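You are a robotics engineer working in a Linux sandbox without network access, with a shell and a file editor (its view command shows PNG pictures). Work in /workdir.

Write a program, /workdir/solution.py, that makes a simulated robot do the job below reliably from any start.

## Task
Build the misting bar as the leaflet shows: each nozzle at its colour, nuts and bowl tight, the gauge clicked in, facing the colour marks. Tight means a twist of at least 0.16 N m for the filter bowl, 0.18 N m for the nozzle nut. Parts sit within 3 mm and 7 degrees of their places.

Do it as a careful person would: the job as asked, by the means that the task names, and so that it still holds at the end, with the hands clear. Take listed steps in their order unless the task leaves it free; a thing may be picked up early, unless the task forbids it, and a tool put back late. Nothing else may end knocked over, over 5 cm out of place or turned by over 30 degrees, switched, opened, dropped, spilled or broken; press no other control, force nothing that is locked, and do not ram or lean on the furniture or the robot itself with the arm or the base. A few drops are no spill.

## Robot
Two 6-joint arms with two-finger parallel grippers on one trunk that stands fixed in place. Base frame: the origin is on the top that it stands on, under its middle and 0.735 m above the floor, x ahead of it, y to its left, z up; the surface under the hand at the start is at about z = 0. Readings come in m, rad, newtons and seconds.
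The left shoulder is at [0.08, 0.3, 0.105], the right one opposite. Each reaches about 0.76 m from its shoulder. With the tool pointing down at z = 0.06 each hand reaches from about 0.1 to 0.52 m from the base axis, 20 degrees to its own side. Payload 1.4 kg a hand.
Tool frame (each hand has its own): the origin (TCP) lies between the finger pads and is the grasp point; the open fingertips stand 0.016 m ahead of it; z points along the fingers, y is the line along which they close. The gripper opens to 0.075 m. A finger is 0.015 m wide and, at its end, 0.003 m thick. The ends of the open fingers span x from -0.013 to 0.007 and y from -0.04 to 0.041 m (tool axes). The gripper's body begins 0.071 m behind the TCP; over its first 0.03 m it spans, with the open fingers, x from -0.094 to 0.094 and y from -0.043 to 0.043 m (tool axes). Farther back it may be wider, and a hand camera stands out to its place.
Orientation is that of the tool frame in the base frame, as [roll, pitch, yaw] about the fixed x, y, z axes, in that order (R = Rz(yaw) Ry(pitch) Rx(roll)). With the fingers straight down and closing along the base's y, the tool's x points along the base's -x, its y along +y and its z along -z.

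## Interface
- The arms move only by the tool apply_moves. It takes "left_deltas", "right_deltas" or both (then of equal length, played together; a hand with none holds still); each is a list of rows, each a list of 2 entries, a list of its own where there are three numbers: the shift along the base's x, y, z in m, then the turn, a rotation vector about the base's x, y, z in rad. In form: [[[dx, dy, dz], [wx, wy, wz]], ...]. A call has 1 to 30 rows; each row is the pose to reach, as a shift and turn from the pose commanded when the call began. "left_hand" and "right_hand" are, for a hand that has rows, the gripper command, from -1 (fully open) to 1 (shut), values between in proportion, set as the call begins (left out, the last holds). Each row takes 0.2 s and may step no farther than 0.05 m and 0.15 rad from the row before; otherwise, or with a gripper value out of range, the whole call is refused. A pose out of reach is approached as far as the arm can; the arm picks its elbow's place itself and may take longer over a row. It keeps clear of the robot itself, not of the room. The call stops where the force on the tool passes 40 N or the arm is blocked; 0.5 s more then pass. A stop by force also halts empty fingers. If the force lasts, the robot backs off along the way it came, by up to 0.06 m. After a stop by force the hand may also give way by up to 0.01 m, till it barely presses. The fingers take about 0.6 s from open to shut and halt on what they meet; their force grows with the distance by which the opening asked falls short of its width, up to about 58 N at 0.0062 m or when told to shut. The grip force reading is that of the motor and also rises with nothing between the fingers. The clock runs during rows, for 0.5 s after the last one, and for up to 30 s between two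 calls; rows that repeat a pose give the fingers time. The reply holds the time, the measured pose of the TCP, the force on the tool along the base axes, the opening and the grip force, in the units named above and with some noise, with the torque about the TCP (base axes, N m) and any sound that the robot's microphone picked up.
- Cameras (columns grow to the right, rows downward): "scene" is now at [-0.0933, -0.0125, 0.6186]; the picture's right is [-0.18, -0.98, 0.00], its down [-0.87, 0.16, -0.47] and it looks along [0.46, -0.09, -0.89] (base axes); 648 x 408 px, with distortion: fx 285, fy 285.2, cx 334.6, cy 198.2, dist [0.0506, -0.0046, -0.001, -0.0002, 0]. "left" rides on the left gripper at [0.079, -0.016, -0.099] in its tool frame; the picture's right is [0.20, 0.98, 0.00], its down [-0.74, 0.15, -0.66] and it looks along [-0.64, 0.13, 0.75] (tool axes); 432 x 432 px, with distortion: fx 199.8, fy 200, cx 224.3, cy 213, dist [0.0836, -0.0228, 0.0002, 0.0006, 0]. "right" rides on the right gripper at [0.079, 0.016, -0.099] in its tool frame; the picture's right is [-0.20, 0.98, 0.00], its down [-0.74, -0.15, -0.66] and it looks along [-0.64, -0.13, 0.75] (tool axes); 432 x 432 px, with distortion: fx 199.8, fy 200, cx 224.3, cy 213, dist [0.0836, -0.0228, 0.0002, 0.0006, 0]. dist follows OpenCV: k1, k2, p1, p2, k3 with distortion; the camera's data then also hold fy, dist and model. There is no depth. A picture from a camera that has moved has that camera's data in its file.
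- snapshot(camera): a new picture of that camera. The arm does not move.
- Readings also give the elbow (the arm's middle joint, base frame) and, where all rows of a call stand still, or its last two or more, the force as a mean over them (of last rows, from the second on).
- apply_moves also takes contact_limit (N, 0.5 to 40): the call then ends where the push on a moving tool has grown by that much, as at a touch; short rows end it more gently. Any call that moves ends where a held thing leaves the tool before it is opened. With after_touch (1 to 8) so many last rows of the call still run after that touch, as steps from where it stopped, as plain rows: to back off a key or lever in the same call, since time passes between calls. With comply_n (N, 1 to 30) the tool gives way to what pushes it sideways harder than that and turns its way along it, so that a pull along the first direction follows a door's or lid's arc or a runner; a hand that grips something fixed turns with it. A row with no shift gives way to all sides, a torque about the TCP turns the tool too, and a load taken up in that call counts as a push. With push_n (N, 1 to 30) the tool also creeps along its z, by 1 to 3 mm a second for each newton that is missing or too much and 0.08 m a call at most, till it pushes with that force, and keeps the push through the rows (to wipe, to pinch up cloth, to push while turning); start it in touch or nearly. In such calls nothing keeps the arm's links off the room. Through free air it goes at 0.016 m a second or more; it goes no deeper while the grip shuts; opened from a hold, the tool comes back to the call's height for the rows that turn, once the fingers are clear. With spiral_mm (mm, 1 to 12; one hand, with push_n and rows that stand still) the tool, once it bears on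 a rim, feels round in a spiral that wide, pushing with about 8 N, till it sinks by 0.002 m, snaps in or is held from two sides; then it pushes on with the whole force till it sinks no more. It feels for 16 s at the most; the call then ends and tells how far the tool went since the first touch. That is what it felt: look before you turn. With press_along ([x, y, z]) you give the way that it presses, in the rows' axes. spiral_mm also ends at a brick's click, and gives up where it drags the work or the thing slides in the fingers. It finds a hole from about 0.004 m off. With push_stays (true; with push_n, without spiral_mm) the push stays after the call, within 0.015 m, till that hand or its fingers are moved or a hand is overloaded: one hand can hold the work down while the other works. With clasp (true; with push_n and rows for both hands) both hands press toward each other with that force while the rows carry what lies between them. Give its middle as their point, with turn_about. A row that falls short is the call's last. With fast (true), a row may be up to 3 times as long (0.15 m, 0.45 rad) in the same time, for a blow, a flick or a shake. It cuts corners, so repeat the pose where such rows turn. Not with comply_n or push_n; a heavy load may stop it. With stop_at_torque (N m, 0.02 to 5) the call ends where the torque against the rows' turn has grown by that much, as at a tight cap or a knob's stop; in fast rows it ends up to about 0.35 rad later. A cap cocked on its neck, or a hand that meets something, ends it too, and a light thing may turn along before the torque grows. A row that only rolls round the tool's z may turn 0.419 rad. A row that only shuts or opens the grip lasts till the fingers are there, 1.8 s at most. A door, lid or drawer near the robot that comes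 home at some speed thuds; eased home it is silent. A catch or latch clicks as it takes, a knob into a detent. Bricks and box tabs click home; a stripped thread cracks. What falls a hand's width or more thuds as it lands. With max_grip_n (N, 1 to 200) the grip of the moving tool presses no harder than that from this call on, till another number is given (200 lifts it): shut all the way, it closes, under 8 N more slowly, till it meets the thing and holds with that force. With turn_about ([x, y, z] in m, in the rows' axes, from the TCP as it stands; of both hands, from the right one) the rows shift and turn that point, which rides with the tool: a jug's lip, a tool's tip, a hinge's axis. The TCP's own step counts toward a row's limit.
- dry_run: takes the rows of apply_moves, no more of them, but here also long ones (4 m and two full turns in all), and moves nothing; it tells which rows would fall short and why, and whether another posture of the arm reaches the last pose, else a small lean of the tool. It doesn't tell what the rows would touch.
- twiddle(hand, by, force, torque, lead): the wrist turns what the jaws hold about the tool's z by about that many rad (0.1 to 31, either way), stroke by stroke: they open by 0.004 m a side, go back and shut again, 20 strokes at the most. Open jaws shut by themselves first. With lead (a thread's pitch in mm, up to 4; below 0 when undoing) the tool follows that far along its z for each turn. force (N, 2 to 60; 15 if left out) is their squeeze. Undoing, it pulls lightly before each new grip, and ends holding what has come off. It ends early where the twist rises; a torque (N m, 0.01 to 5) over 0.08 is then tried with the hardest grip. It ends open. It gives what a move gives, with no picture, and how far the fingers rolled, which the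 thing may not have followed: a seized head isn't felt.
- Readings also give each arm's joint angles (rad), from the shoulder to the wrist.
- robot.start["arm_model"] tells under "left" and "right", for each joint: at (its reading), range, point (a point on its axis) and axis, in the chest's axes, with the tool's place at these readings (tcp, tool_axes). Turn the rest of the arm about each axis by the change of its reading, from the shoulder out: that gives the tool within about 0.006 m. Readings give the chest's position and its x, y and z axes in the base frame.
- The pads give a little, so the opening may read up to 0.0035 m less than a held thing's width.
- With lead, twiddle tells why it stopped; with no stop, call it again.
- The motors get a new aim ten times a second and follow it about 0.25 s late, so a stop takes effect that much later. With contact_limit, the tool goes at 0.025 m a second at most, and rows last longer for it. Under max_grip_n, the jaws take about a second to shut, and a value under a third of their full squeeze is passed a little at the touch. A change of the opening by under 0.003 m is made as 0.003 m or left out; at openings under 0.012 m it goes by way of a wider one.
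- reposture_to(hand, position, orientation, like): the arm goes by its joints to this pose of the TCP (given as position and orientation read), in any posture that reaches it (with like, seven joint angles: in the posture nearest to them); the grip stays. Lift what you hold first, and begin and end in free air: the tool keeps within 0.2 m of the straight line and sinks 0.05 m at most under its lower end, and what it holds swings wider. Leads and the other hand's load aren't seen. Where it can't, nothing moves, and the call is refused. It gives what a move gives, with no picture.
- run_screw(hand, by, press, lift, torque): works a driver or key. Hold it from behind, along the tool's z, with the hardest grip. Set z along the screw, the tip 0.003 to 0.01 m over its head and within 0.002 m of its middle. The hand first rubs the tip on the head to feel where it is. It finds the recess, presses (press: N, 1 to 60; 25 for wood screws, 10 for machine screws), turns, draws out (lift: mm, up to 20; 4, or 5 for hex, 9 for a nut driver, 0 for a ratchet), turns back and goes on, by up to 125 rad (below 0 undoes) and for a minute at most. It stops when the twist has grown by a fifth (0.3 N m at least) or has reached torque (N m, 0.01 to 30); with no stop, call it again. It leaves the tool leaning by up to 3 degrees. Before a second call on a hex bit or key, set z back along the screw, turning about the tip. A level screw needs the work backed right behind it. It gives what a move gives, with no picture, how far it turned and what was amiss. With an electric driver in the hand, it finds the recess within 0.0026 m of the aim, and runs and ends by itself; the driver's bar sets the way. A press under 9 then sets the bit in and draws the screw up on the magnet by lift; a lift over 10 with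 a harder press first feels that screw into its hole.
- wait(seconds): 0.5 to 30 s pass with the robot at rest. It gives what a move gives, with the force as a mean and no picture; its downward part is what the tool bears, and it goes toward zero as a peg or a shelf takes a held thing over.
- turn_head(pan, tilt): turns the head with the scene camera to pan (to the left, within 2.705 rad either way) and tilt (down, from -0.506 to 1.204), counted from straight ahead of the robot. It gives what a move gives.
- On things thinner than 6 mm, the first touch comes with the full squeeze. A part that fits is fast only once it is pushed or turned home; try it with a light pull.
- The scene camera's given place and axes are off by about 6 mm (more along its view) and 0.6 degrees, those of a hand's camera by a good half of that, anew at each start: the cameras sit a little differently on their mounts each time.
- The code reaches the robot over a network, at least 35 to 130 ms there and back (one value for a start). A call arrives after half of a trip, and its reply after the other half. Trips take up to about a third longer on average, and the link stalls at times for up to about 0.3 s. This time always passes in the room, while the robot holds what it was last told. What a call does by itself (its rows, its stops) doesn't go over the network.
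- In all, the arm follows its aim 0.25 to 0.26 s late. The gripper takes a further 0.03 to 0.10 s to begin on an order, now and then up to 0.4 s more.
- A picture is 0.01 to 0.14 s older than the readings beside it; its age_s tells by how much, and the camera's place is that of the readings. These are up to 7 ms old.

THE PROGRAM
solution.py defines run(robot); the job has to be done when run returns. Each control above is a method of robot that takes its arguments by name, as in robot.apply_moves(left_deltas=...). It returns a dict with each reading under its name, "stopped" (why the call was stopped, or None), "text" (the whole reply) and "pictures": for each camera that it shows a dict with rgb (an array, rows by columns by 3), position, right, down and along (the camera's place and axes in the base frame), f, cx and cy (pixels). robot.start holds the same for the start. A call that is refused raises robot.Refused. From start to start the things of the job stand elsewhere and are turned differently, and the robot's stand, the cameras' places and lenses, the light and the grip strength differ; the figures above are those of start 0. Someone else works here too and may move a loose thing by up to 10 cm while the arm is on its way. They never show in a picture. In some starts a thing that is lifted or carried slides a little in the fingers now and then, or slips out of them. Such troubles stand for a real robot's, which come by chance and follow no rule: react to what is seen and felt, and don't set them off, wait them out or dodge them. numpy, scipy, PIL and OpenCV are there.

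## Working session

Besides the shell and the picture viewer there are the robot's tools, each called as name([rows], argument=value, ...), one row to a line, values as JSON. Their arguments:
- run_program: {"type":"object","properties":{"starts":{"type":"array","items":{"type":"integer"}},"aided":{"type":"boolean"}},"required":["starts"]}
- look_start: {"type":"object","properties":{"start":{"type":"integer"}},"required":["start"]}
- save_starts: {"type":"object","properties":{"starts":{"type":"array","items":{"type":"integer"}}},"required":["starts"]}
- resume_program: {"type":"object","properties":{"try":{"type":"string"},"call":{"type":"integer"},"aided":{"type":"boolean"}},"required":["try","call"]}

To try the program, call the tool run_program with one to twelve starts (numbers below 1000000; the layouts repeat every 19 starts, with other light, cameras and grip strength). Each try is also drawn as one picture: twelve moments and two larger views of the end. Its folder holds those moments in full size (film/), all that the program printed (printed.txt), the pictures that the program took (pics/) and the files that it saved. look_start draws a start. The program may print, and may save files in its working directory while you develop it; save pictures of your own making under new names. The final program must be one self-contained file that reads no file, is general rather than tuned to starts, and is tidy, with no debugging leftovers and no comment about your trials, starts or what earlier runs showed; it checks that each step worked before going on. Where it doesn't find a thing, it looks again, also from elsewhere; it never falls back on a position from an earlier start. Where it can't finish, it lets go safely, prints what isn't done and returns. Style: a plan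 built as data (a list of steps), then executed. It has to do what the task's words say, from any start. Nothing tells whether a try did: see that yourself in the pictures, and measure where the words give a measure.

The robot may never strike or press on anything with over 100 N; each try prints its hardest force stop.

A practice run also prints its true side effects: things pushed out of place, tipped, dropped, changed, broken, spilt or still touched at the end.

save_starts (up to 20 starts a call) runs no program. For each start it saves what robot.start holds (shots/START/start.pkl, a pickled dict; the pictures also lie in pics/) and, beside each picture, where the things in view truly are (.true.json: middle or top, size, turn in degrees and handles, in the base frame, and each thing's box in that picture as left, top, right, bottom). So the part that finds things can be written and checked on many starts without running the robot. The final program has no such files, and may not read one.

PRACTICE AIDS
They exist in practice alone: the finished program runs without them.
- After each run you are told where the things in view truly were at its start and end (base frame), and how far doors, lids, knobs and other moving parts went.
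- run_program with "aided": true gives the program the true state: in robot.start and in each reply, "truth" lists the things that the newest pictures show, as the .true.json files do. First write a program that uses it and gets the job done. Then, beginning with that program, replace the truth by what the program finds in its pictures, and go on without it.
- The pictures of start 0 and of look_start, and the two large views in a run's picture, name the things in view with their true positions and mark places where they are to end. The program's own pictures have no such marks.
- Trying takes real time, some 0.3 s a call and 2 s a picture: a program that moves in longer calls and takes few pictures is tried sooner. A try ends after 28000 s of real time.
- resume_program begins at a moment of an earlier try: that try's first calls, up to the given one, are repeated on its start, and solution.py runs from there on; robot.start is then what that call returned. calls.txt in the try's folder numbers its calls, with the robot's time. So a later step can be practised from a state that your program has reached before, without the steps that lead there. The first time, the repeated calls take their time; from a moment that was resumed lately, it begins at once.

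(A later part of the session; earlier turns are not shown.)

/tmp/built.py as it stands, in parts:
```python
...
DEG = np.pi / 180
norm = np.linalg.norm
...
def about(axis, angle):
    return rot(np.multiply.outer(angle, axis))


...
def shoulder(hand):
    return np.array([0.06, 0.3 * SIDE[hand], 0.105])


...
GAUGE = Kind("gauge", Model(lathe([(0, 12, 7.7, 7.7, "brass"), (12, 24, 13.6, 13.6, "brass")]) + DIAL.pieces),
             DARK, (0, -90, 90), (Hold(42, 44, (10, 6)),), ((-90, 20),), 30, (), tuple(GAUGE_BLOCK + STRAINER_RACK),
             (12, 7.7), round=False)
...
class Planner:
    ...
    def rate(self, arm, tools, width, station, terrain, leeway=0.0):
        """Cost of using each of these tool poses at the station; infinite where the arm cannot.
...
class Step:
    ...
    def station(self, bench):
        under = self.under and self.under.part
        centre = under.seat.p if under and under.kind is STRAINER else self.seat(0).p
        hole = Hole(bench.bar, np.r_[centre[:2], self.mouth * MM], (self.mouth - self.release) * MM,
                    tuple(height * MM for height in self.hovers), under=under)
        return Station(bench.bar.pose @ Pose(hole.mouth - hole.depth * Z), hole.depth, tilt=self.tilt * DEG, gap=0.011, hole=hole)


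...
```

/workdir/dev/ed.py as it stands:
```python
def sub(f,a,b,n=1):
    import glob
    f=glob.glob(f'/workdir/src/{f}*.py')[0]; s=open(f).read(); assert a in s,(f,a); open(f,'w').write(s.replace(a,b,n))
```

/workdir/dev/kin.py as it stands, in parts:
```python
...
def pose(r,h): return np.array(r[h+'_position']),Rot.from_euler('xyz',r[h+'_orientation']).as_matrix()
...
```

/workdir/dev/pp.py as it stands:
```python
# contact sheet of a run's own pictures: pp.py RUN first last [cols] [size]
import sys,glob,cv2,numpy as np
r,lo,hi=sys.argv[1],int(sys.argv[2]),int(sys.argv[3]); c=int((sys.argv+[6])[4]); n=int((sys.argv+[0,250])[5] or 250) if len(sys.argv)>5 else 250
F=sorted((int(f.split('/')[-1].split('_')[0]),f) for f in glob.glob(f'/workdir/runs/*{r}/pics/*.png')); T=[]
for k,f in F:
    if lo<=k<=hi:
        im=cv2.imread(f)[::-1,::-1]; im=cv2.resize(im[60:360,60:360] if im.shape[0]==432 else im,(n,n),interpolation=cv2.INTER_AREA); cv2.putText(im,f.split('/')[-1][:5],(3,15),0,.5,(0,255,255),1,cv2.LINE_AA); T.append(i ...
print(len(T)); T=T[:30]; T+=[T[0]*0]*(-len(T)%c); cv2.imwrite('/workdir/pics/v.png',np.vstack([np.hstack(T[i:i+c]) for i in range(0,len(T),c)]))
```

```bash
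cd /workdir; cat > /tmp/e.py <<'E'
import sys; sys.path.insert(0,'/workdir/dev')
from ed import sub
sub('m3','((-90, 20),), 30, ()','((-90, 20), (90, 20)), 30, ()')
sub('ma','0.6 * station.hole.depth - 0.009 * np.sin(station.slack))','0.7 * station.hole.depth - 0.01 * np.sin(station.slack) * arm.part.kind.round)')
sub('m7','''        cost[usable] = self.rate(arm, tools[usable], widths[usable], station, terrain, leeway)
''','''        cost[usable] = self.rate(arm, tools[usable], widths[usable], station, terrain, leeway)
        if station.hole:
            lever = station.pose.p - shoulder(arm.hand)
            sideslip = station.hole.depth * abs(lever[2]) / norm(lever[:2])
            cost += 500 * max(sideslip - 0.0048, 0) + 1.2 * (kind is GAUGE) * (grasps.tilt < -20 * DEG)
''')
sub('m7','''        """For each grasp of the kind, its least cost at the station and the tool pose that has it."""''','''        """For each grasp of the kind, its least cost at the station and the tool pose that has it.

        A hole costs more where the arm's swing runs across it, or where the gauge would hide its own stem."""''')
sub('ma','''        for tap in range(5):
            offset = about(Z, 2.1 * tap) @ X * 0.002 * (tap > 1)
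''','''        for tap in range(5 if station.filling else 7):
            offset = about(Z, 2.4 * tap) @ X * (0.002 * (tap > 1) if station.filling else 0.0035 * (tap > 0))
''')
E
python3 /tmp/e.py; grep -v "apply_moves$\|snapshot$" runs/020_start76/calls.txt | head; grep -n "reposture" runs/020_start76/calls.txt | head; python3 dev/pp.py 020_start76 95 175 6
```

```text
2 1.9 s reposture_to
33 64.9 s reposture_to
195 366.4 s reposture_to
276 550.0 s reposture_to
370 684.5 s reposture_to
624 1161.4 s reposture_to
704 1359.6 s reposture_to
773 1524.8 s reposture_to
838 1695.3 s reposture_to
870 1741.2 s reposture_to
2:2 1.9 s reposture_to
33:33 64.9 s reposture_to
195:195 366.4 s reposture_to
276:276 550.0 s reposture_to
370:370 684.5 s reposture_to
624:624 1161.4 s reposture_to
704:704 1359.6 s reposture_to
773:773 1524.8 s reposture_to
838:838 1695.3 s reposture_to
870:870 1741.2 s reposture_to
18
```

View /workdir/pics/v.png

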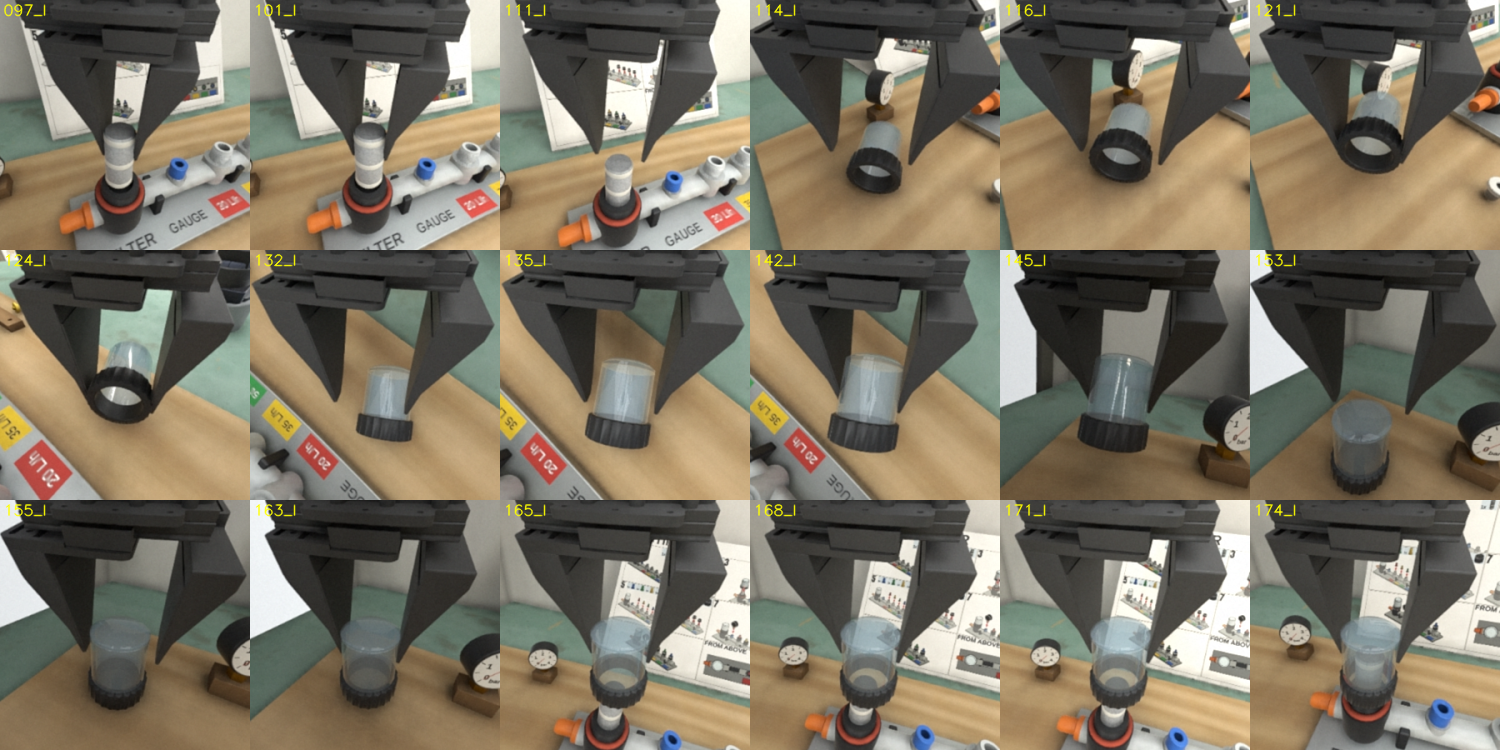

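```bash
cd /workdir; sed -n 168,200p runs/020_start76/calls.txt | awk '{printf "%s:%s%s ", $1,$2,substr($4,1,1)}'; python3 dev/pp.py 020_start76 175 250 6
```

```text
168:314.9a 169:317.2a 170:319.6a 171:320.7a 172:321.7a 173:322.8a 174:324.0a 175:326.3a 176:328.7a 177:331.0a 178:333.4a 179:335.7a 180:335.8s 181:338.7a 182:339.4a 183:339.5s 184:344.9a 185:348.1a 186:351.3a 187:352.2a 188:352.9a 189:353.0s 190:357.7a 191:360.9a 192:360.9s 193:363.8a 194:365.6a 195:366.4r 196:369.0a 197:369.1s 198:370.1a 199:371.5a 200:372.6a 10
```

View /workdir/pics/v.png

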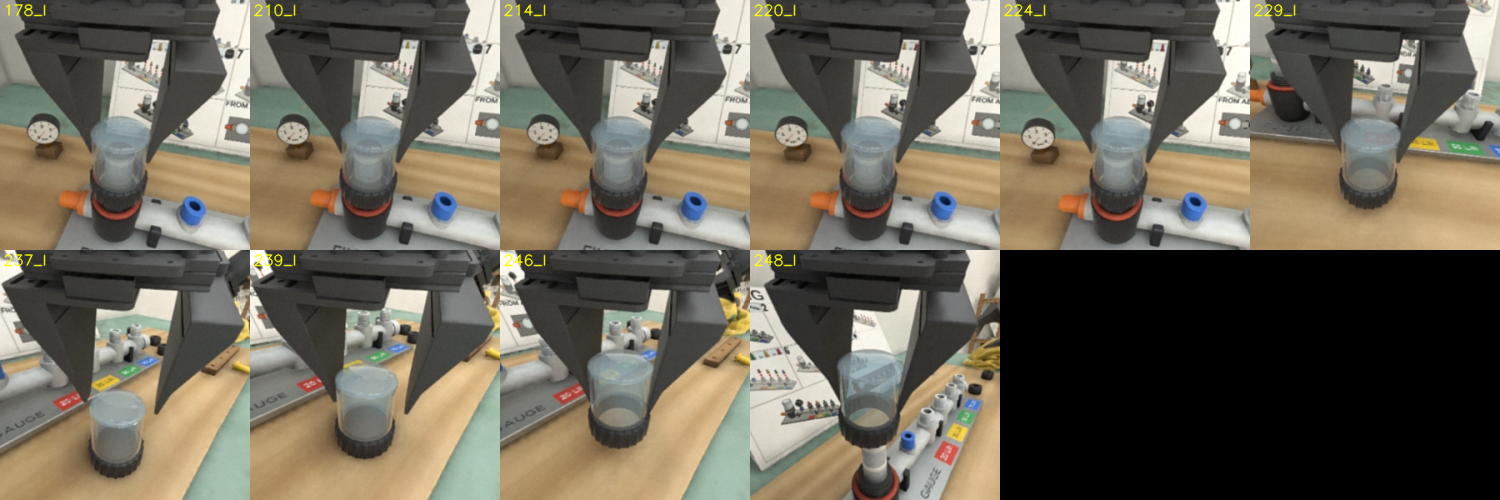

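```bash
cd /workdir; ls; wc -l src/m*; ls runs | tail -5; cat dev/cfg.json
```

```text
dev
mont.py
old
pics
runs
shots
solution.py
src
start0
   147 src/m1_geometry.py
   376 src/m2_vision.py
   156 src/m3_models.py
    86 src/m4_rig.py
   351 src/m5_find.py
   265 src/m6_arm.py
   375 src/m7_plan.py
   274 src/m8_bench.py
   191 src/m9_scout.py
   469 src/ma_hands.py
   221 src/mb_job.py
  2911 total
019_start72
019_start73
019_start74
020_start76
020_start79
{"cap":3800}
```

```bash
cd /workdir; cat src/ma_hands*
```

```text
from m9_scout import *  # dev

# ---------------------------------------------------------------- taking and putting parts

PAD = np.array([0.001, 0, 0.01])


def moved_with(kind, tool, before, after):
    """The tool pose that holds a part at the pose after as this one holds it at the pose before."""
    centre = before.inv(tool(PAD))[2] * Z
    turn = turn_onto(before.axis, after.axis) if kind.round else after.R @ before.R.T
    return tool.turned(turn, before(centre)).shifted(after(centre) - before(centre))


class Handler(Scout):
    """Picks parts up, checks how they sit in the fingers, and puts them down or into holes."""

    @staticmethod
    def above(arm, tool, lift, rise):
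        """Joint angles of the tool lifted straight up as far as it goes, and swung up to the whole rise."""
        path = arm.line(tool, tool.shifted(lift * Z))
        if not len(path):
            raise Setback(f"the {arm.hand} arm cannot reach that far")
        return np.vstack([arm.rig.swung(path[-1], PAD, tool(PAD)[2] + rise), path[::-1]])

    def withdraw(self, arm, rise):
        """Takes the hand straight up, as far as the arm has room."""
        tool, terrain = arm.tool, self.bench.terrain()
        now, swung = self.planner.body_room(arm, np.array([arm.links, arm.rig.swung(arm.links, PAD, tool(PAD)[2] + rise)]), terrain)
        least = min(now, 0) - 0.006
        if tool.p[2] > 0.07 and swung > least:
            arm.swing(PAD, tool(PAD)[2] + rise, 0.008)
        else:
            way = self.above(arm, tool, min(rise, 0.025), rise)[::-1]
            arm.follow(way[np.cumprod(self.planner.body_room(arm, way, terrain) > least) > 0], 0.2)

    def look_down(self, part, leg, unlike=None):
        """Brings the hand over the part. Returns a picture from there or, if views to differ from are given,
        from another side on the way."""
        arm = leg.arm
        view = None if unlike is None else self.look_at(part.middle, unlike, [arm])
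        self.travel(arm, self.above(arm, leg.tool, 0.02, 0.035)[0], leg.opening)
        view = view or self.bench.look(arm)
        self.bench.calibrate(arm, [view], sigmas=(0.002,) * 3 + (0.008,) * 3)
        return view

    def look_again(self, part, leg, view):
        """Tries whether another way of lying explains the view better, and looks from a second side if it does."""
        def rival(views):
            other = finder.identify([part.kind], middle, views, world, 0.02)
            return other if other and other.worth > 1.05 * part.worth else None

        finder, middle, world = self.bench.finder, part.middle, self.bench.world(part)
        other = rival([view])
        if other and part.worth and abs(other.tip - part.tip) > 15 * DEG:
            log("   second side", round(other.tip / DEG), other.worth, part.worth)  # dev
            views = [view, self.look_down(part, leg, [view])]
            finder.appraise(part, views, world)
            other = rival(views) or (None if part.worth else other)
        if other:
            part.pose, part.sure, part.perch = other.pose, other.sure, None

    def approach(self, part, leg):
        """Brings the hand over the part, and its pose and the leg up to date. Returns whether the leg still holds."""
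        bench, before, middle, perch = self.bench, part.pose, part.middle, part.perch
        views, world = [self.look_down(part, leg)], bench.world(part)
        while len(views) < 3 and exposure(views[-1], part, world) < 0.7:
            views.append(self.look_down(part, leg, views[1:]))
        view = views[-1]
        bench.finder.follow_up(part, view, world)
        if part.sure < 1.2 or part.leaning:
            shot(view, [part], f"doubt {part.sure:.2f}", part.middle)  # dev
            self.look_again(part, leg, view)
        shot(view, [part], f"recheck {part.sure:.2f}", part.middle)  # dev
        compare(f"recheck {part.sure:.2f}", part)  # dev
        if part.sure < 0.7:
            part.pose, part.perch = before, perch
            fit = bench.finder.refine(part, [view], world)
            if presence(part, fit, [view], world) < 0.45 or norm(part.middle - middle) > 0.005:
                bench.parts.remove(part)
        bench.audit(view)
        if part not in bench.parts:
            raise Setback(f"the {part.kind.name} is not where it was", middle)
        turn = angle_between(part.pose.axis, before.axis) if part.kind.round else norm(part.pose.minus(before)[3:])
        leg.tool = moved_with(part.kind, leg.tool, before, part.pose)
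        return norm(part.middle - middle) < 0.014 and turn < 14 * DEG and joint_room(leg.arm.rig.joints(leg.tool)) > 0.02

    def pick(self, part, leg):
        """Takes the part as the leg has it, corrected by a last look, and lifts it."""
        bench, kind, before = self.bench, part.kind, part.pose
        arm, tool, width, opening = leg.arm, leg.tool, leg.width, leg.opening
        way = self.above(arm, tool, 0.02, 0.03)
        if min(self.planner.hand_room(arm, way, opening, bench.terrain(part)).min(),
               self.planner.body_room(arm, way, bench.terrain(part), leeway=1.0).min()) < -0.005:
            raise Setback(f"there is no room for the fingers at the {kind.name}")
        slope = arm.rig.slopes(way[-1], PAD)[:, 1]
        hover = np.clip(0.004 * abs(slope[2]) / norm(slope[:2]), 0.004, 0.01)
        arm.follow(np.vstack([way[:-3], arm.rig.swung(way[-1], PAD, tool(PAD)[2] + hover)]), 0.2)
        view = bench.look(arm)
        fit = bench.finder.refine(part, [view], bench.world(part), ((4, 3), (2, 2)))
        shot(view, [part], f"last {fit.quality:.2f} {fit.count}", part.middle)  # dev
        compare(f"last {fit.quality:.2f}", part)  # dev
        if fit.quality < 0.4:
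            part.pose = before
        tool = moved_with(kind, tool, before, part.pose)
        arm.trim(PAD, tool(PAD), 0.0011, 2)
        left = arm.sink(PAD, tool(PAD)[2])
        if left > 0.003:
            left = arm.sink(PAD, tool(PAD)[2], 6.0)
        log("pick at", mm(arm.tool(PAD) - tool(PAD)), (rotvec(arm.tool.R @ tool.R.T) / DEG).round(1))  # dev
        held = arm.tool.inv @ part.pose
        if left < 0.0045:
            arm.grip(0, 4, max_grip_n=kind.squeeze)
        log("gripped", arm.width, width)  # dev
        if not -0.004 < arm.width - width < 0.003:
            arm.grip(opening)
            self.withdraw(arm, 0.03)
            raise Setback(f"the fingers missed the {kind.name}", part.middle)
        centre, spindle = held(held.inv(PAD)[2] * Z), held.R[:, 2 if kind.round else 0]
        if kind.ends and abs(spindle[1]) > 0.85:
            centre, squared = held(width / 2 * Z), unit(spindle * Y)
        else:
            squared = unit(spindle * [1, 0, 1]) if leg.squaring or abs(spindle[1]) < 0.2 else spindle
        held = held.turned(turn_onto(spindle, squared), centre).shifted(-Y * centre[1])
        arm.part, arm.in_hand, arm.as_gripped, arm.holding, arm.clearest = part, held, held, arm.width, 0.85
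        bench.parts.remove(part)
        part.seat = part.perch = None
        self.withdraw(arm, 0.03)
        if not self.measure_hold(arm, bench.look(arm), True):
            print(f"the {kind.name} is hard to see between the fingers")

    def measure_hold(self, arm, view, fresh=False):
        """Measures how the part sits between the fingers. Returns whether the picture showed it.

        Unless it is fresh from the grip, a part that has moved has most likely slid along its own axis."""
        part, tool, world, before = arm.part, arm.tool, self.bench.world(), arm.in_hand
        upward = unit(before.axis * [1, 0, 1] - 0.001 * Z)
        sideways = np.cross(Y, upward)
        axes = tool.R @ np.array([sideways, Y, upward]).T
        shifts = (0.0018, 0.0004, 0.0013) if fresh else (0.0008, 0.0004, 0.0025)
        turns = ({STRAINER: 0.06, GAUGE: 0.08, BOWL: 0.03}.get(part.kind, 0.015), 0.06, 0.02)

        def fitted(start, anchor, reaches=(4, 3, 2, 2), gap=1.5):
            body = Body(part.model, tool @ start, shadowed=True)
            prior = prior_about(tool(PAD), body.pose.p, shifts + turns, axes)
            fit = fit_body(body, [view], world, prior, reaches, tool @ anchor, gap)
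            return fit.quality * min(fit.count / 40, 1), tool.inv @ body.pose

        def moved(pose):
            return norm(pose(part.model.points) - before(part.model.points), axis=1).mean()

        def worth(found):
            return found[0] - 10 * moved(found[1])

        def likeliest(pose):
            """Of the poses along the line of sight, which all look alike, the one nearest to how it was gripped."""
            centre = before.inv(PAD)[2] * Z
            ray = unit(tool(pose(centre)) - view.pose.p)
            along, off = ray @ axes / shifts, (arm.as_gripped(centre) - pose(centre)) @ tool.R.T @ axes / shifts
            return pose.shifted(along @ off / (along @ along) * ray @ tool.R)

        quality, held = fitted(before, arm.as_gripped)
        if quality < arm.clearest - 0.1 or moved(held) > 0.002:
            log("   doubt hold %.2f" % quality, mm(moved(held)))  # dev
            slides = [*itertools.product((0, -5, 5), repeat=2), (-10, 0), (0, -9), (0, 9)]
            tips = (0, -11, 11) + (-25, 25, -42, 42) * bool(fresh and quality < 0.5 and part.kind is STRAINER)
            starts = [before.turned(about(Y, tip * DEG), PAD).shifted((up * upward + side * sideways) * MM)
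                      for tip in tips for up, side in slides]
            starts += [before.turned(about(sideways, 3 * skew * turns[0]), PAD) for skew in (-1, 1)]
            rough = sorted((fitted(start, start, (5, 2), 2.5) for start in starts), key=worth)[-3:]
            other, slid = max((fitted(likeliest(start), likeliest(start)) for _, start in rough), key=worth)
            if other > max(quality + 0.12, 0.5):
                quality, held, arm.as_gripped = other, slid, slid
            arm.clearest = np.clip(quality + 0.03, 0.6, arm.clearest)
        if quality > 0.35:
            arm.in_hand = held
            arm.as_gripped = held if fresh else arm.as_gripped
        part.pose = tool @ arm.in_hand
        change, S.q = held.minus(before), quality  # dev
        shot(view, [Body(part.model, part.pose, shadowed=True)], f"held {quality:.2f}", part.middle, 0.04)  # dev
        compare(f"held {quality:.2f} {mm(change[:3])} {(change[3:] / DEG).round(1)}", part)  # dev
        return quality > 0.35

    def let_go(self, arm, part, pose, rise=0.03):
        """Opens the fingers, notes that the part is now at this pose, and takes the hand up."""
        arm.part, part.pose = None, pose
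        self.bench.parts.append(part)
        arm.grip(min(arm.width + 0.013, arm.OPEN))
        self.withdraw(arm, rise)

    def put_pose(self, arm, station):
        tool = self.planner.put_pose(arm, station, self.bench.terrain())
        if tool is None:
            raise Setback(f"the {arm.part.kind.name} cannot be put there as it is held")
        return tool

    def put_down(self, arm, station):
        """Sets the held part on the board."""
        bench, part = self.bench, arm.part
        self.travel(arm, self.above(arm, self.put_pose(arm, station), 0.015, 0.025)[0])
        view = bench.look(arm)
        self.measure_hold(arm, view)
        tool = self.put_pose(arm, station)
        way = self.above(arm, tool, 0.015, 0.02)
        self.travel(arm, way[0])
        arm.follow(way[:-1], 0.15)
        points = arm.in_hand(part.model.points)
        lowest = points[tool(points)[:, 2].argmin()]
        arm.sink(lowest, tool(lowest)[2] - 0.005, 1.0, 0.004)
        log("put down", mm(arm.tool(lowest)[2] - tool(lowest)[2]), "tip %.0f" % (angle_between((arm.tool @ arm.in_hand).axis, Z) / DEG))  # dev
        shift = (arm.tool @ arm.in_hand)(part.model.centre) - station.pose(part.model.centre)
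        self.let_go(arm, part, station.pose.shifted(shift * [1, 1, 0]))

    def sight_hole(self, arm, hole):
        """Measures the held part and the hole in one picture. Returns the picture and the mouth's place."""
        view = self.bench.look(arm)
        self.measure_hold(arm, view)
        seen = self.bench.sight(hole.body, view, [arm.part])
        if hole.body is self.bench.bar and (seen is None or norm(seen.pose(hole.mouth) - hole.body.pose(hole.mouth)) > 0.006):
            raise Setback("the bar has moved", bar_moved=True)
        seen = seen or hole.body
        shot(view, [arm.part, seen], "hover", seen.pose(hole.mouth), 0.03, 256)  # dev
        return view, seen.pose(hole.mouth)

    def line_up(self, arm, hole, height, offset, tolerance):
        """Hovers with the foot at this height over the hole, where a swing takes it in. Returns the mouth's place."""
        mouth = hole.body.pose(hole.mouth)
        for look in range(3):
            above = arm.tool(arm.in_hand.p)[2] - mouth[2] - height
            if abs(above) > 0.0015:
                arm.swing(arm.in_hand.p, mouth[2] + height)
                arm.rest()
            mouth = self.sight_hole(arm, hole)[1]
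            miss = arm.miss(arm.in_hand.p, mouth + offset)
            log("  line up", mm(miss), mm(arm.tool(arm.in_hand.p)[2] - mouth[2]), "tip %.1f" % (arm.part.tip / DEG))  # dev
            if norm(miss) < tolerance * (1 + look / 3) or look == 2:
                break
            arm.trim(arm.in_hand.p, mouth + offset, 0.7 * tolerance)
        return mouth

    def bring_over(self, arm, station):
        """Carries the held part over a hole, so that it comes to stand as planned when it swings down to the mouth."""
        bench, hole = self.bench, station.hole
        for _ in range(3):
            mouth = hole.body.pose(hole.mouth)
            tool = self.put_pose(arm, station)
            meant, landing = tool @ arm.in_hand, arm.line(tool, tool.shifted(hole.depth * Z))[-1]
            self.travel(arm, arm.rig.swung(landing, arm.in_hand.p, mouth[2] + hole.hovers[0] + 0.01))
            view, mouth = self.sight_hole(arm, hole)
            if hole.under and bench.gone(hole.under, view, 0.4):
                raise Setback(f"the {hole.under.kind.name} has left its place", mouth)
            landed = arm.rig.tool(arm.rig.swung(arm.links, arm.in_hand.p, mouth[2])) @ arm.in_hand
            turn = angle_between(landed.axis, meant.axis) if arm.part.kind.round else norm(landed.minus(meant)[3:])
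            log("  over", mm(landed.p - mouth), "turn %.1f" % (turn / DEG), "lean %.0f" % (angle_between(meant.axis, Z) / DEG), "tool %.0f" % (angle_between(tool.axis, -Z) / DEG))  # dev
            if turn < 3 * DEG + station.slack / 3 and norm(landed.p - mouth) < 0.007:
                return

    def feed(self, arm, station, mouth, needed):
        """Lowers the held part's foot into a hole, feeling for it if it meets the rim. Returns whether it is in."""
        foot, reach, caught = arm.in_hand.p, max(station.hole.depth + 0.001, needed + 0.0015), False
        for _ in range(3):
            sunk = reach - arm.sink(foot, mouth[2] - reach, 2.0, 0.0045)
            log("  sunk", mm(sunk), mm(arm.tool(foot) - mouth), "bearing %.1f" % arm.bearing, caught)  # dev
            if norm((arm.tool(foot) - mouth)[:2]) > 0.008:
                break
            if sunk > needed - 0.0035 * caught:
                return True
            caught = station.filling and arm.scrub(foot, 0.0028)
            if not caught:
                break
        return False

    def enter(self, arm, station, needed):
        """Feeds the held part's foot into a hole, at least this deep."""
        hole = station.hole
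        self.bring_over(arm, station)
        for height in hole.hovers[:-1]:
            self.line_up(arm, hole, height, np.zeros(3), 0.0015)
        for tap in range(5 if station.filling else 7):
            offset = about(Z, 2.4 * tap) @ X * (0.002 * (tap > 1) if station.filling else 0.0035 * (tap > 0))
            mouth = self.line_up(arm, hole, hole.hovers[-1], offset, 0.8 * hole.play)
            log("  tap", tap)  # dev
            if norm(arm.miss(arm.in_hand.p, mouth + offset)) > 0.006:
                break
            if self.feed(arm, station, mouth, needed):
                self.sight_hole(arm, hole)  # dev
                return
            view, mouth = self.sight_hole(arm, hole)
            foot = arm.tool(arm.in_hand.p)
            along = (foot - view.pose.p) * (mouth[2] - foot[2]) / (foot - view.pose.p)[2]
            log("  touch", mm(foot - mouth), mm(along))  # dev
            if norm(along) < 0.005 and len(hole.hovers) == 1 and station.filling:
                arm.in_hand = arm.as_gripped = arm.in_hand.shifted(along @ arm.tool.R)
        self.withdraw(arm, hole.hovers[0] + 0.01)
        raise Setback(f"the {arm.part.kind.name} does not go in")

    def set_aside(self, arm, station):
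        """Leaves the held part at a station on its way."""
        if station.hole:
            self.enter(arm, station, 0.7 * station.hole.depth - 0.01 * np.sin(station.slack) * arm.part.kind.round)
            self.let_go(arm, arm.part, station.pose)
        else:
            self.put_down(arm, station)

    def fetch(self, part, goal, shunned):
        """Returns the arm that holds the part fit for the goal, after putting it down and taking it anew if need be."""
        for _ in range(8):
            leg = self.planner.way(part, goal, self.bench.waystations(part), self.bench.terrain(part), shunned)
            if leg is None:
                self.bench.parts.remove(part)
                raise Setback(f"there is no way to take the {part.kind.name}", part.middle)
            arm, tool, station = leg.arm, leg.tool, leg.station  # dev
            log("--- leg", arm.hand, "tilt %.0f" % (grasps_of(part.kind).tilt[S.grasp[0]] / DEG), "style", grasps_of(part.kind).style[S.grasp[0]], S.grasp[1:], "total %.1f" % S.total, arm.rig.joints(tool).round(2), "goal" if station is goal else (mm(station.pose.p), bool(station.hole)))  # dev
            shunned.append((leg.arm, leg.tool))
            if not self.approach(part, leg):
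                log("!!! has moved")  # dev
                shunned.pop()
                continue
            self.pick(part, leg)
            if leg.station is goal:
                return leg.arm
            self.set_aside(leg.arm, leg.station)
            shunned.clear()
        raise Setback(f"the {part.kind.name} does not come to lie as needed")

    def locate(self, part, place, views, amiss):
        """Fits a part to the views, at or above this place on the bar and, if asked, leaning or on the rim there.
        Returns how well the views bear it out."""
        world, fits = self.bench.world(), []
        starts = [(place.shifted(rise * Z), 10 * rise) for rise in (0, 0.004, 0.009)]
        stem = part.kind.stem[0] * MM
        for side in about(Z, np.arange(6) * np.pi / 3)[:, :, 0] if amiss else ():
            ways = [(16, 0, 0.003)] + [(30, 0, 0.85 * stem), (0, 0.006, stem)] * bool(stem)
            starts += [(place.turned(about(side, lean * DEG), place.p).shifted(aside * side + rise * Z), 0.15)
                       for lean, aside, rise in ways]
        for part.pose, doubt in starts:
            fit = fit_body(part, views, world, stiffness((0.0015, 0.0015, 0.004, 0.06, 0.06, 0.2)), (5, 3, 2, 2), gap=1.5)
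            fits.append((presence(part, fit, views, world) - doubt, part.pose))
        quality, part.pose = max(fits, key=lambda f: f[0])
        return quality

    def inspect(self, arm, part, seat, leeway):
        """Looks at a part that should be at this seat on the bar, and from other sides while in doubt.
        Returns how well the pictures bear it out, and whether it sits right, give or take the leeway in height."""
        bench, place, taken, views, verdict = self.bench, self.bench.bar.pose @ seat, [], [], None
        for look in range(3):
            part.pose = place
            view = bench.look(arm) if arm and not look else self.look_at(part.middle, taken, arm and [arm])
            taken += [view] * bool(view)
            seen = view and bench.sight(bench.bar, view)
            if seen and norm(seen.pose(seat.p) - place.p) < 0.006:
                view.carry(bench.bar.pose @ seen.pose.inv @ view.pose)
                views.append(view)
            if views:
                quality, off = self.locate(part, place, views, len(views) > 1), part.pose.minus(place)
                verdict = quality, (norm(off[:2]) < 0.0025 and abs(off[2]) < leeway
                                    and norm(off[3:5] if part.kind.round else off[3:]) < 6.5 * DEG)
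                shot(views[-1], [part], f"inspect {quality:.2f}", part.middle)  # dev
                compare(f"inspect {len(views)} {quality:.2f} {mm(off[:3])} {verdict[1]}", part)  # dev
                if verdict[1] and quality > 0.5 or len(views) > 1 and quality < 0.1:
                    break
        if verdict is None:
            raise Setback("the bar has moved", bar_moved=True)
        return verdict

    def come_over(self, arm, part, tools, opening):
        """Brings the hand over a part on the bar. Returns the tool poses as corrected by a look at the bar."""
        bench = self.bench
        self.make_way(arm, arm.rig.joints(tools))
        self.travel(arm, self.above(arm, tools[0], 0, 0.04)[0], opening)
        seen = bench.sight(bench.bar, bench.look(arm))
        if seen is None or norm(seen.pose(part.seat.p) - bench.bar.pose(part.seat.p)) > 0.006:
            raise Setback("the bar has moved", bar_moved=True)
        return tools.shifted(seen.pose(part.seat.p) - bench.bar.pose(part.seat.p))

    def twist(self, arm, part, tools, squeeze, pace, limit):
        """Grips a part at the first tool pose, turns it through the others unless the twist grows to the limit,
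        and lets go. Returns how far the fingers rolled and the twist at the end."""
        width, start = part.kind.turning[0] * MM, tools[0](PAD)
        log("  at", mm(arm.tool(PAD) - start))  # dev
        arm.trim(PAD, start, 0.002, 2)
        if abs(arm.tool(PAD)[2] - start[2]) > 0.003:
            arm.swing(PAD, start[2])
        arm.grip(0, max_grip_n=squeeze)
        held, roll = -0.004 < arm.width - width < 0.003, arm.q[5]
        stopped = held and arm.follow(arm.rig.joints(tools), pace, (-2.5 * Z, PAD), stop_at_torque=limit)
        rolled, twist = abs(arm.q[5] - roll), np.inf if stopped else arm.moment[2]
        log("  stroke", squeeze, arm.width, "turned %.0f" % (rolled / DEG), mm(arm.tool(PAD) - tools[-1](PAD)), arm.force, arm.moment, twist)  # dev
        arm.grip(width + 0.014)
        if not held:
            self.withdraw(arm, 0.04)
            raise Setback(f"the fingers lost the {part.kind.name}", part.middle)
        return rolled, twist

    def screw(self, part, torque, most):
        """Runs a part down its thread with a light grip, then tightens it slowly with a firm one until the twist
        is this torque above that of free turning. Returns the arm and how far it turned, or None after the most."""
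        bench, (width, _, light, firm) = self.bench, part.kind.turning
        stroke = self.planner.stroke(part.kind, bench.bar.pose(part.seat.p) - 0.003 * Z, bench.terrain(part))
        if stroke is None:
            raise Setback(f"there is no room to turn the {part.kind.name}")
        arm, tools = stroke
        log("stroke", arm.hand, 5 * len(tools.p), "tilt %.0f" % (angle_between(tools.axis[0], -Z) / DEG))  # dev
        tools = self.come_over(arm, part, tools, width * MM + 0.014)
        rolls, middle = arm.rig.joints(tools)[:, 5], len(tools.p) // 2
        arm.follow(arm.rig.joints(tools[:1]), 0.2)
        turned, idle, drift, seated, tight = 0.0, 0.18, np.zeros(3), False, False
        for count in range(40):
            first, now = (middle - 3) * seated, abs(rolls - arm.q[5]).argmin()
            way = tools[np.linspace(now, first, abs(now - first) + 1).astype(int)]
            if count and seated:
                arm.follow(arm.rig.joints(way), 0.7)
            elif count:
                arm.follow(arm.rig.joints(way.shifted(-np.linspace(0 * drift, drift, len(way.p)))))
                drift = np.clip(drift + 0.8 * (arm.tool(PAD) - tools[0](PAD)) * (now > middle), -0.006, 0.006)
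            if seated:
                rolled, twist = self.twist(arm, part, tools[first:first + 7], firm, 0.2, idle + torque + 0.1)
            else:
                rolled, twist = self.twist(arm, part, tools, light, 1.0, torque)
            turned, idle = turned + rolled, np.clip(twist, 0.08, idle)
            tight, seated = seated and twist > idle + torque, twist > idle + torque / 2
            if tight or turned > most and not seated:
                break
        self.withdraw(arm, 0.04)
        return arm, turned if tight else None

    def bear_down(self, arm, point, forces):
        """Presses a point of the tool straight down, harder and harder, until there is a click."""
        arm.clicked = False
        top = arm.tool(point)  # dev
        try:
            for force in itertools.takewhile(lambda _: not arm.clicked, forces):
                arm.send(np.tile(arm.q + arm.strain(arm.q, -force * Z, point), (2, 1)))
                log("  push", force, mm(arm.tool(point) - top), arm.force, arm.clicked)  # dev
        except Setback as setback:
            print(setback)
        arm.rest()
        return arm.clicked

    def push_in(self, arm, pose):
        """Turns the held part in its socket to face like this pose and pushes it in. Returns whether it clicked."""
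        tool, foot = arm.tool, arm.in_hand.p
        turn = pose.minus(tool @ arm.in_hand)[5]
        log("  facing %.1f" % (turn / DEG))  # dev
        if abs(turn) > 1.5 * DEG:
            arm.follow(arm.line(tool, tool.turned(about(Z, turn), tool(foot))), 0.15)
        arm.grip(0, 2, max_grip_n=55)
        return self.bear_down(arm, foot, np.arange(8, 29, 4))

    def press(self, part):
        """Presses on the gauge's rim with both fingertips until it clicks in."""
        bench, opening, tips = self.bench, 0.022, np.array([0.001, 0, 0.016])
        R = np.array([about(Z, spin * DEG) @ about(Y, tilt * DEG) @ DOWN for spin in (0, 180) for tilt in range(-30, 31, 5)])
        tools = bench.bar.pose @ part.seat @ Pose(0.062 * Z - R @ tips, R)
        costs = np.array([self.planner.rate(arm, tools, np.full(len(R), opening), Station(None, 0.0, gap=0.0),
                                            bench.terrain(part)) for arm in self.arms])
        if costs.min() == np.inf:
            raise Setback("the gauge's top is out of reach")
        a, best = np.unravel_index(costs.argmin(), costs.shape)
        arm = self.arms[a]
        rim = self.come_over(arm, part, tools[[best]], opening)[0](tips)
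        arm.swing(tips, rim[2] + 0.008)
        arm.trim(tips, rim, 0.0012)
        left = arm.sink(tips, rim[2] - 0.006)
        log("  on rim", mm(arm.tool(tips) - rim))  # dev
        clicked = left > 0.002 and self.bear_down(arm, tips, np.arange(12, 37, 4))
        self.withdraw(arm, 0.035)
        if not clicked:
            raise Setback("the gauge does not click in", part.middle)
```

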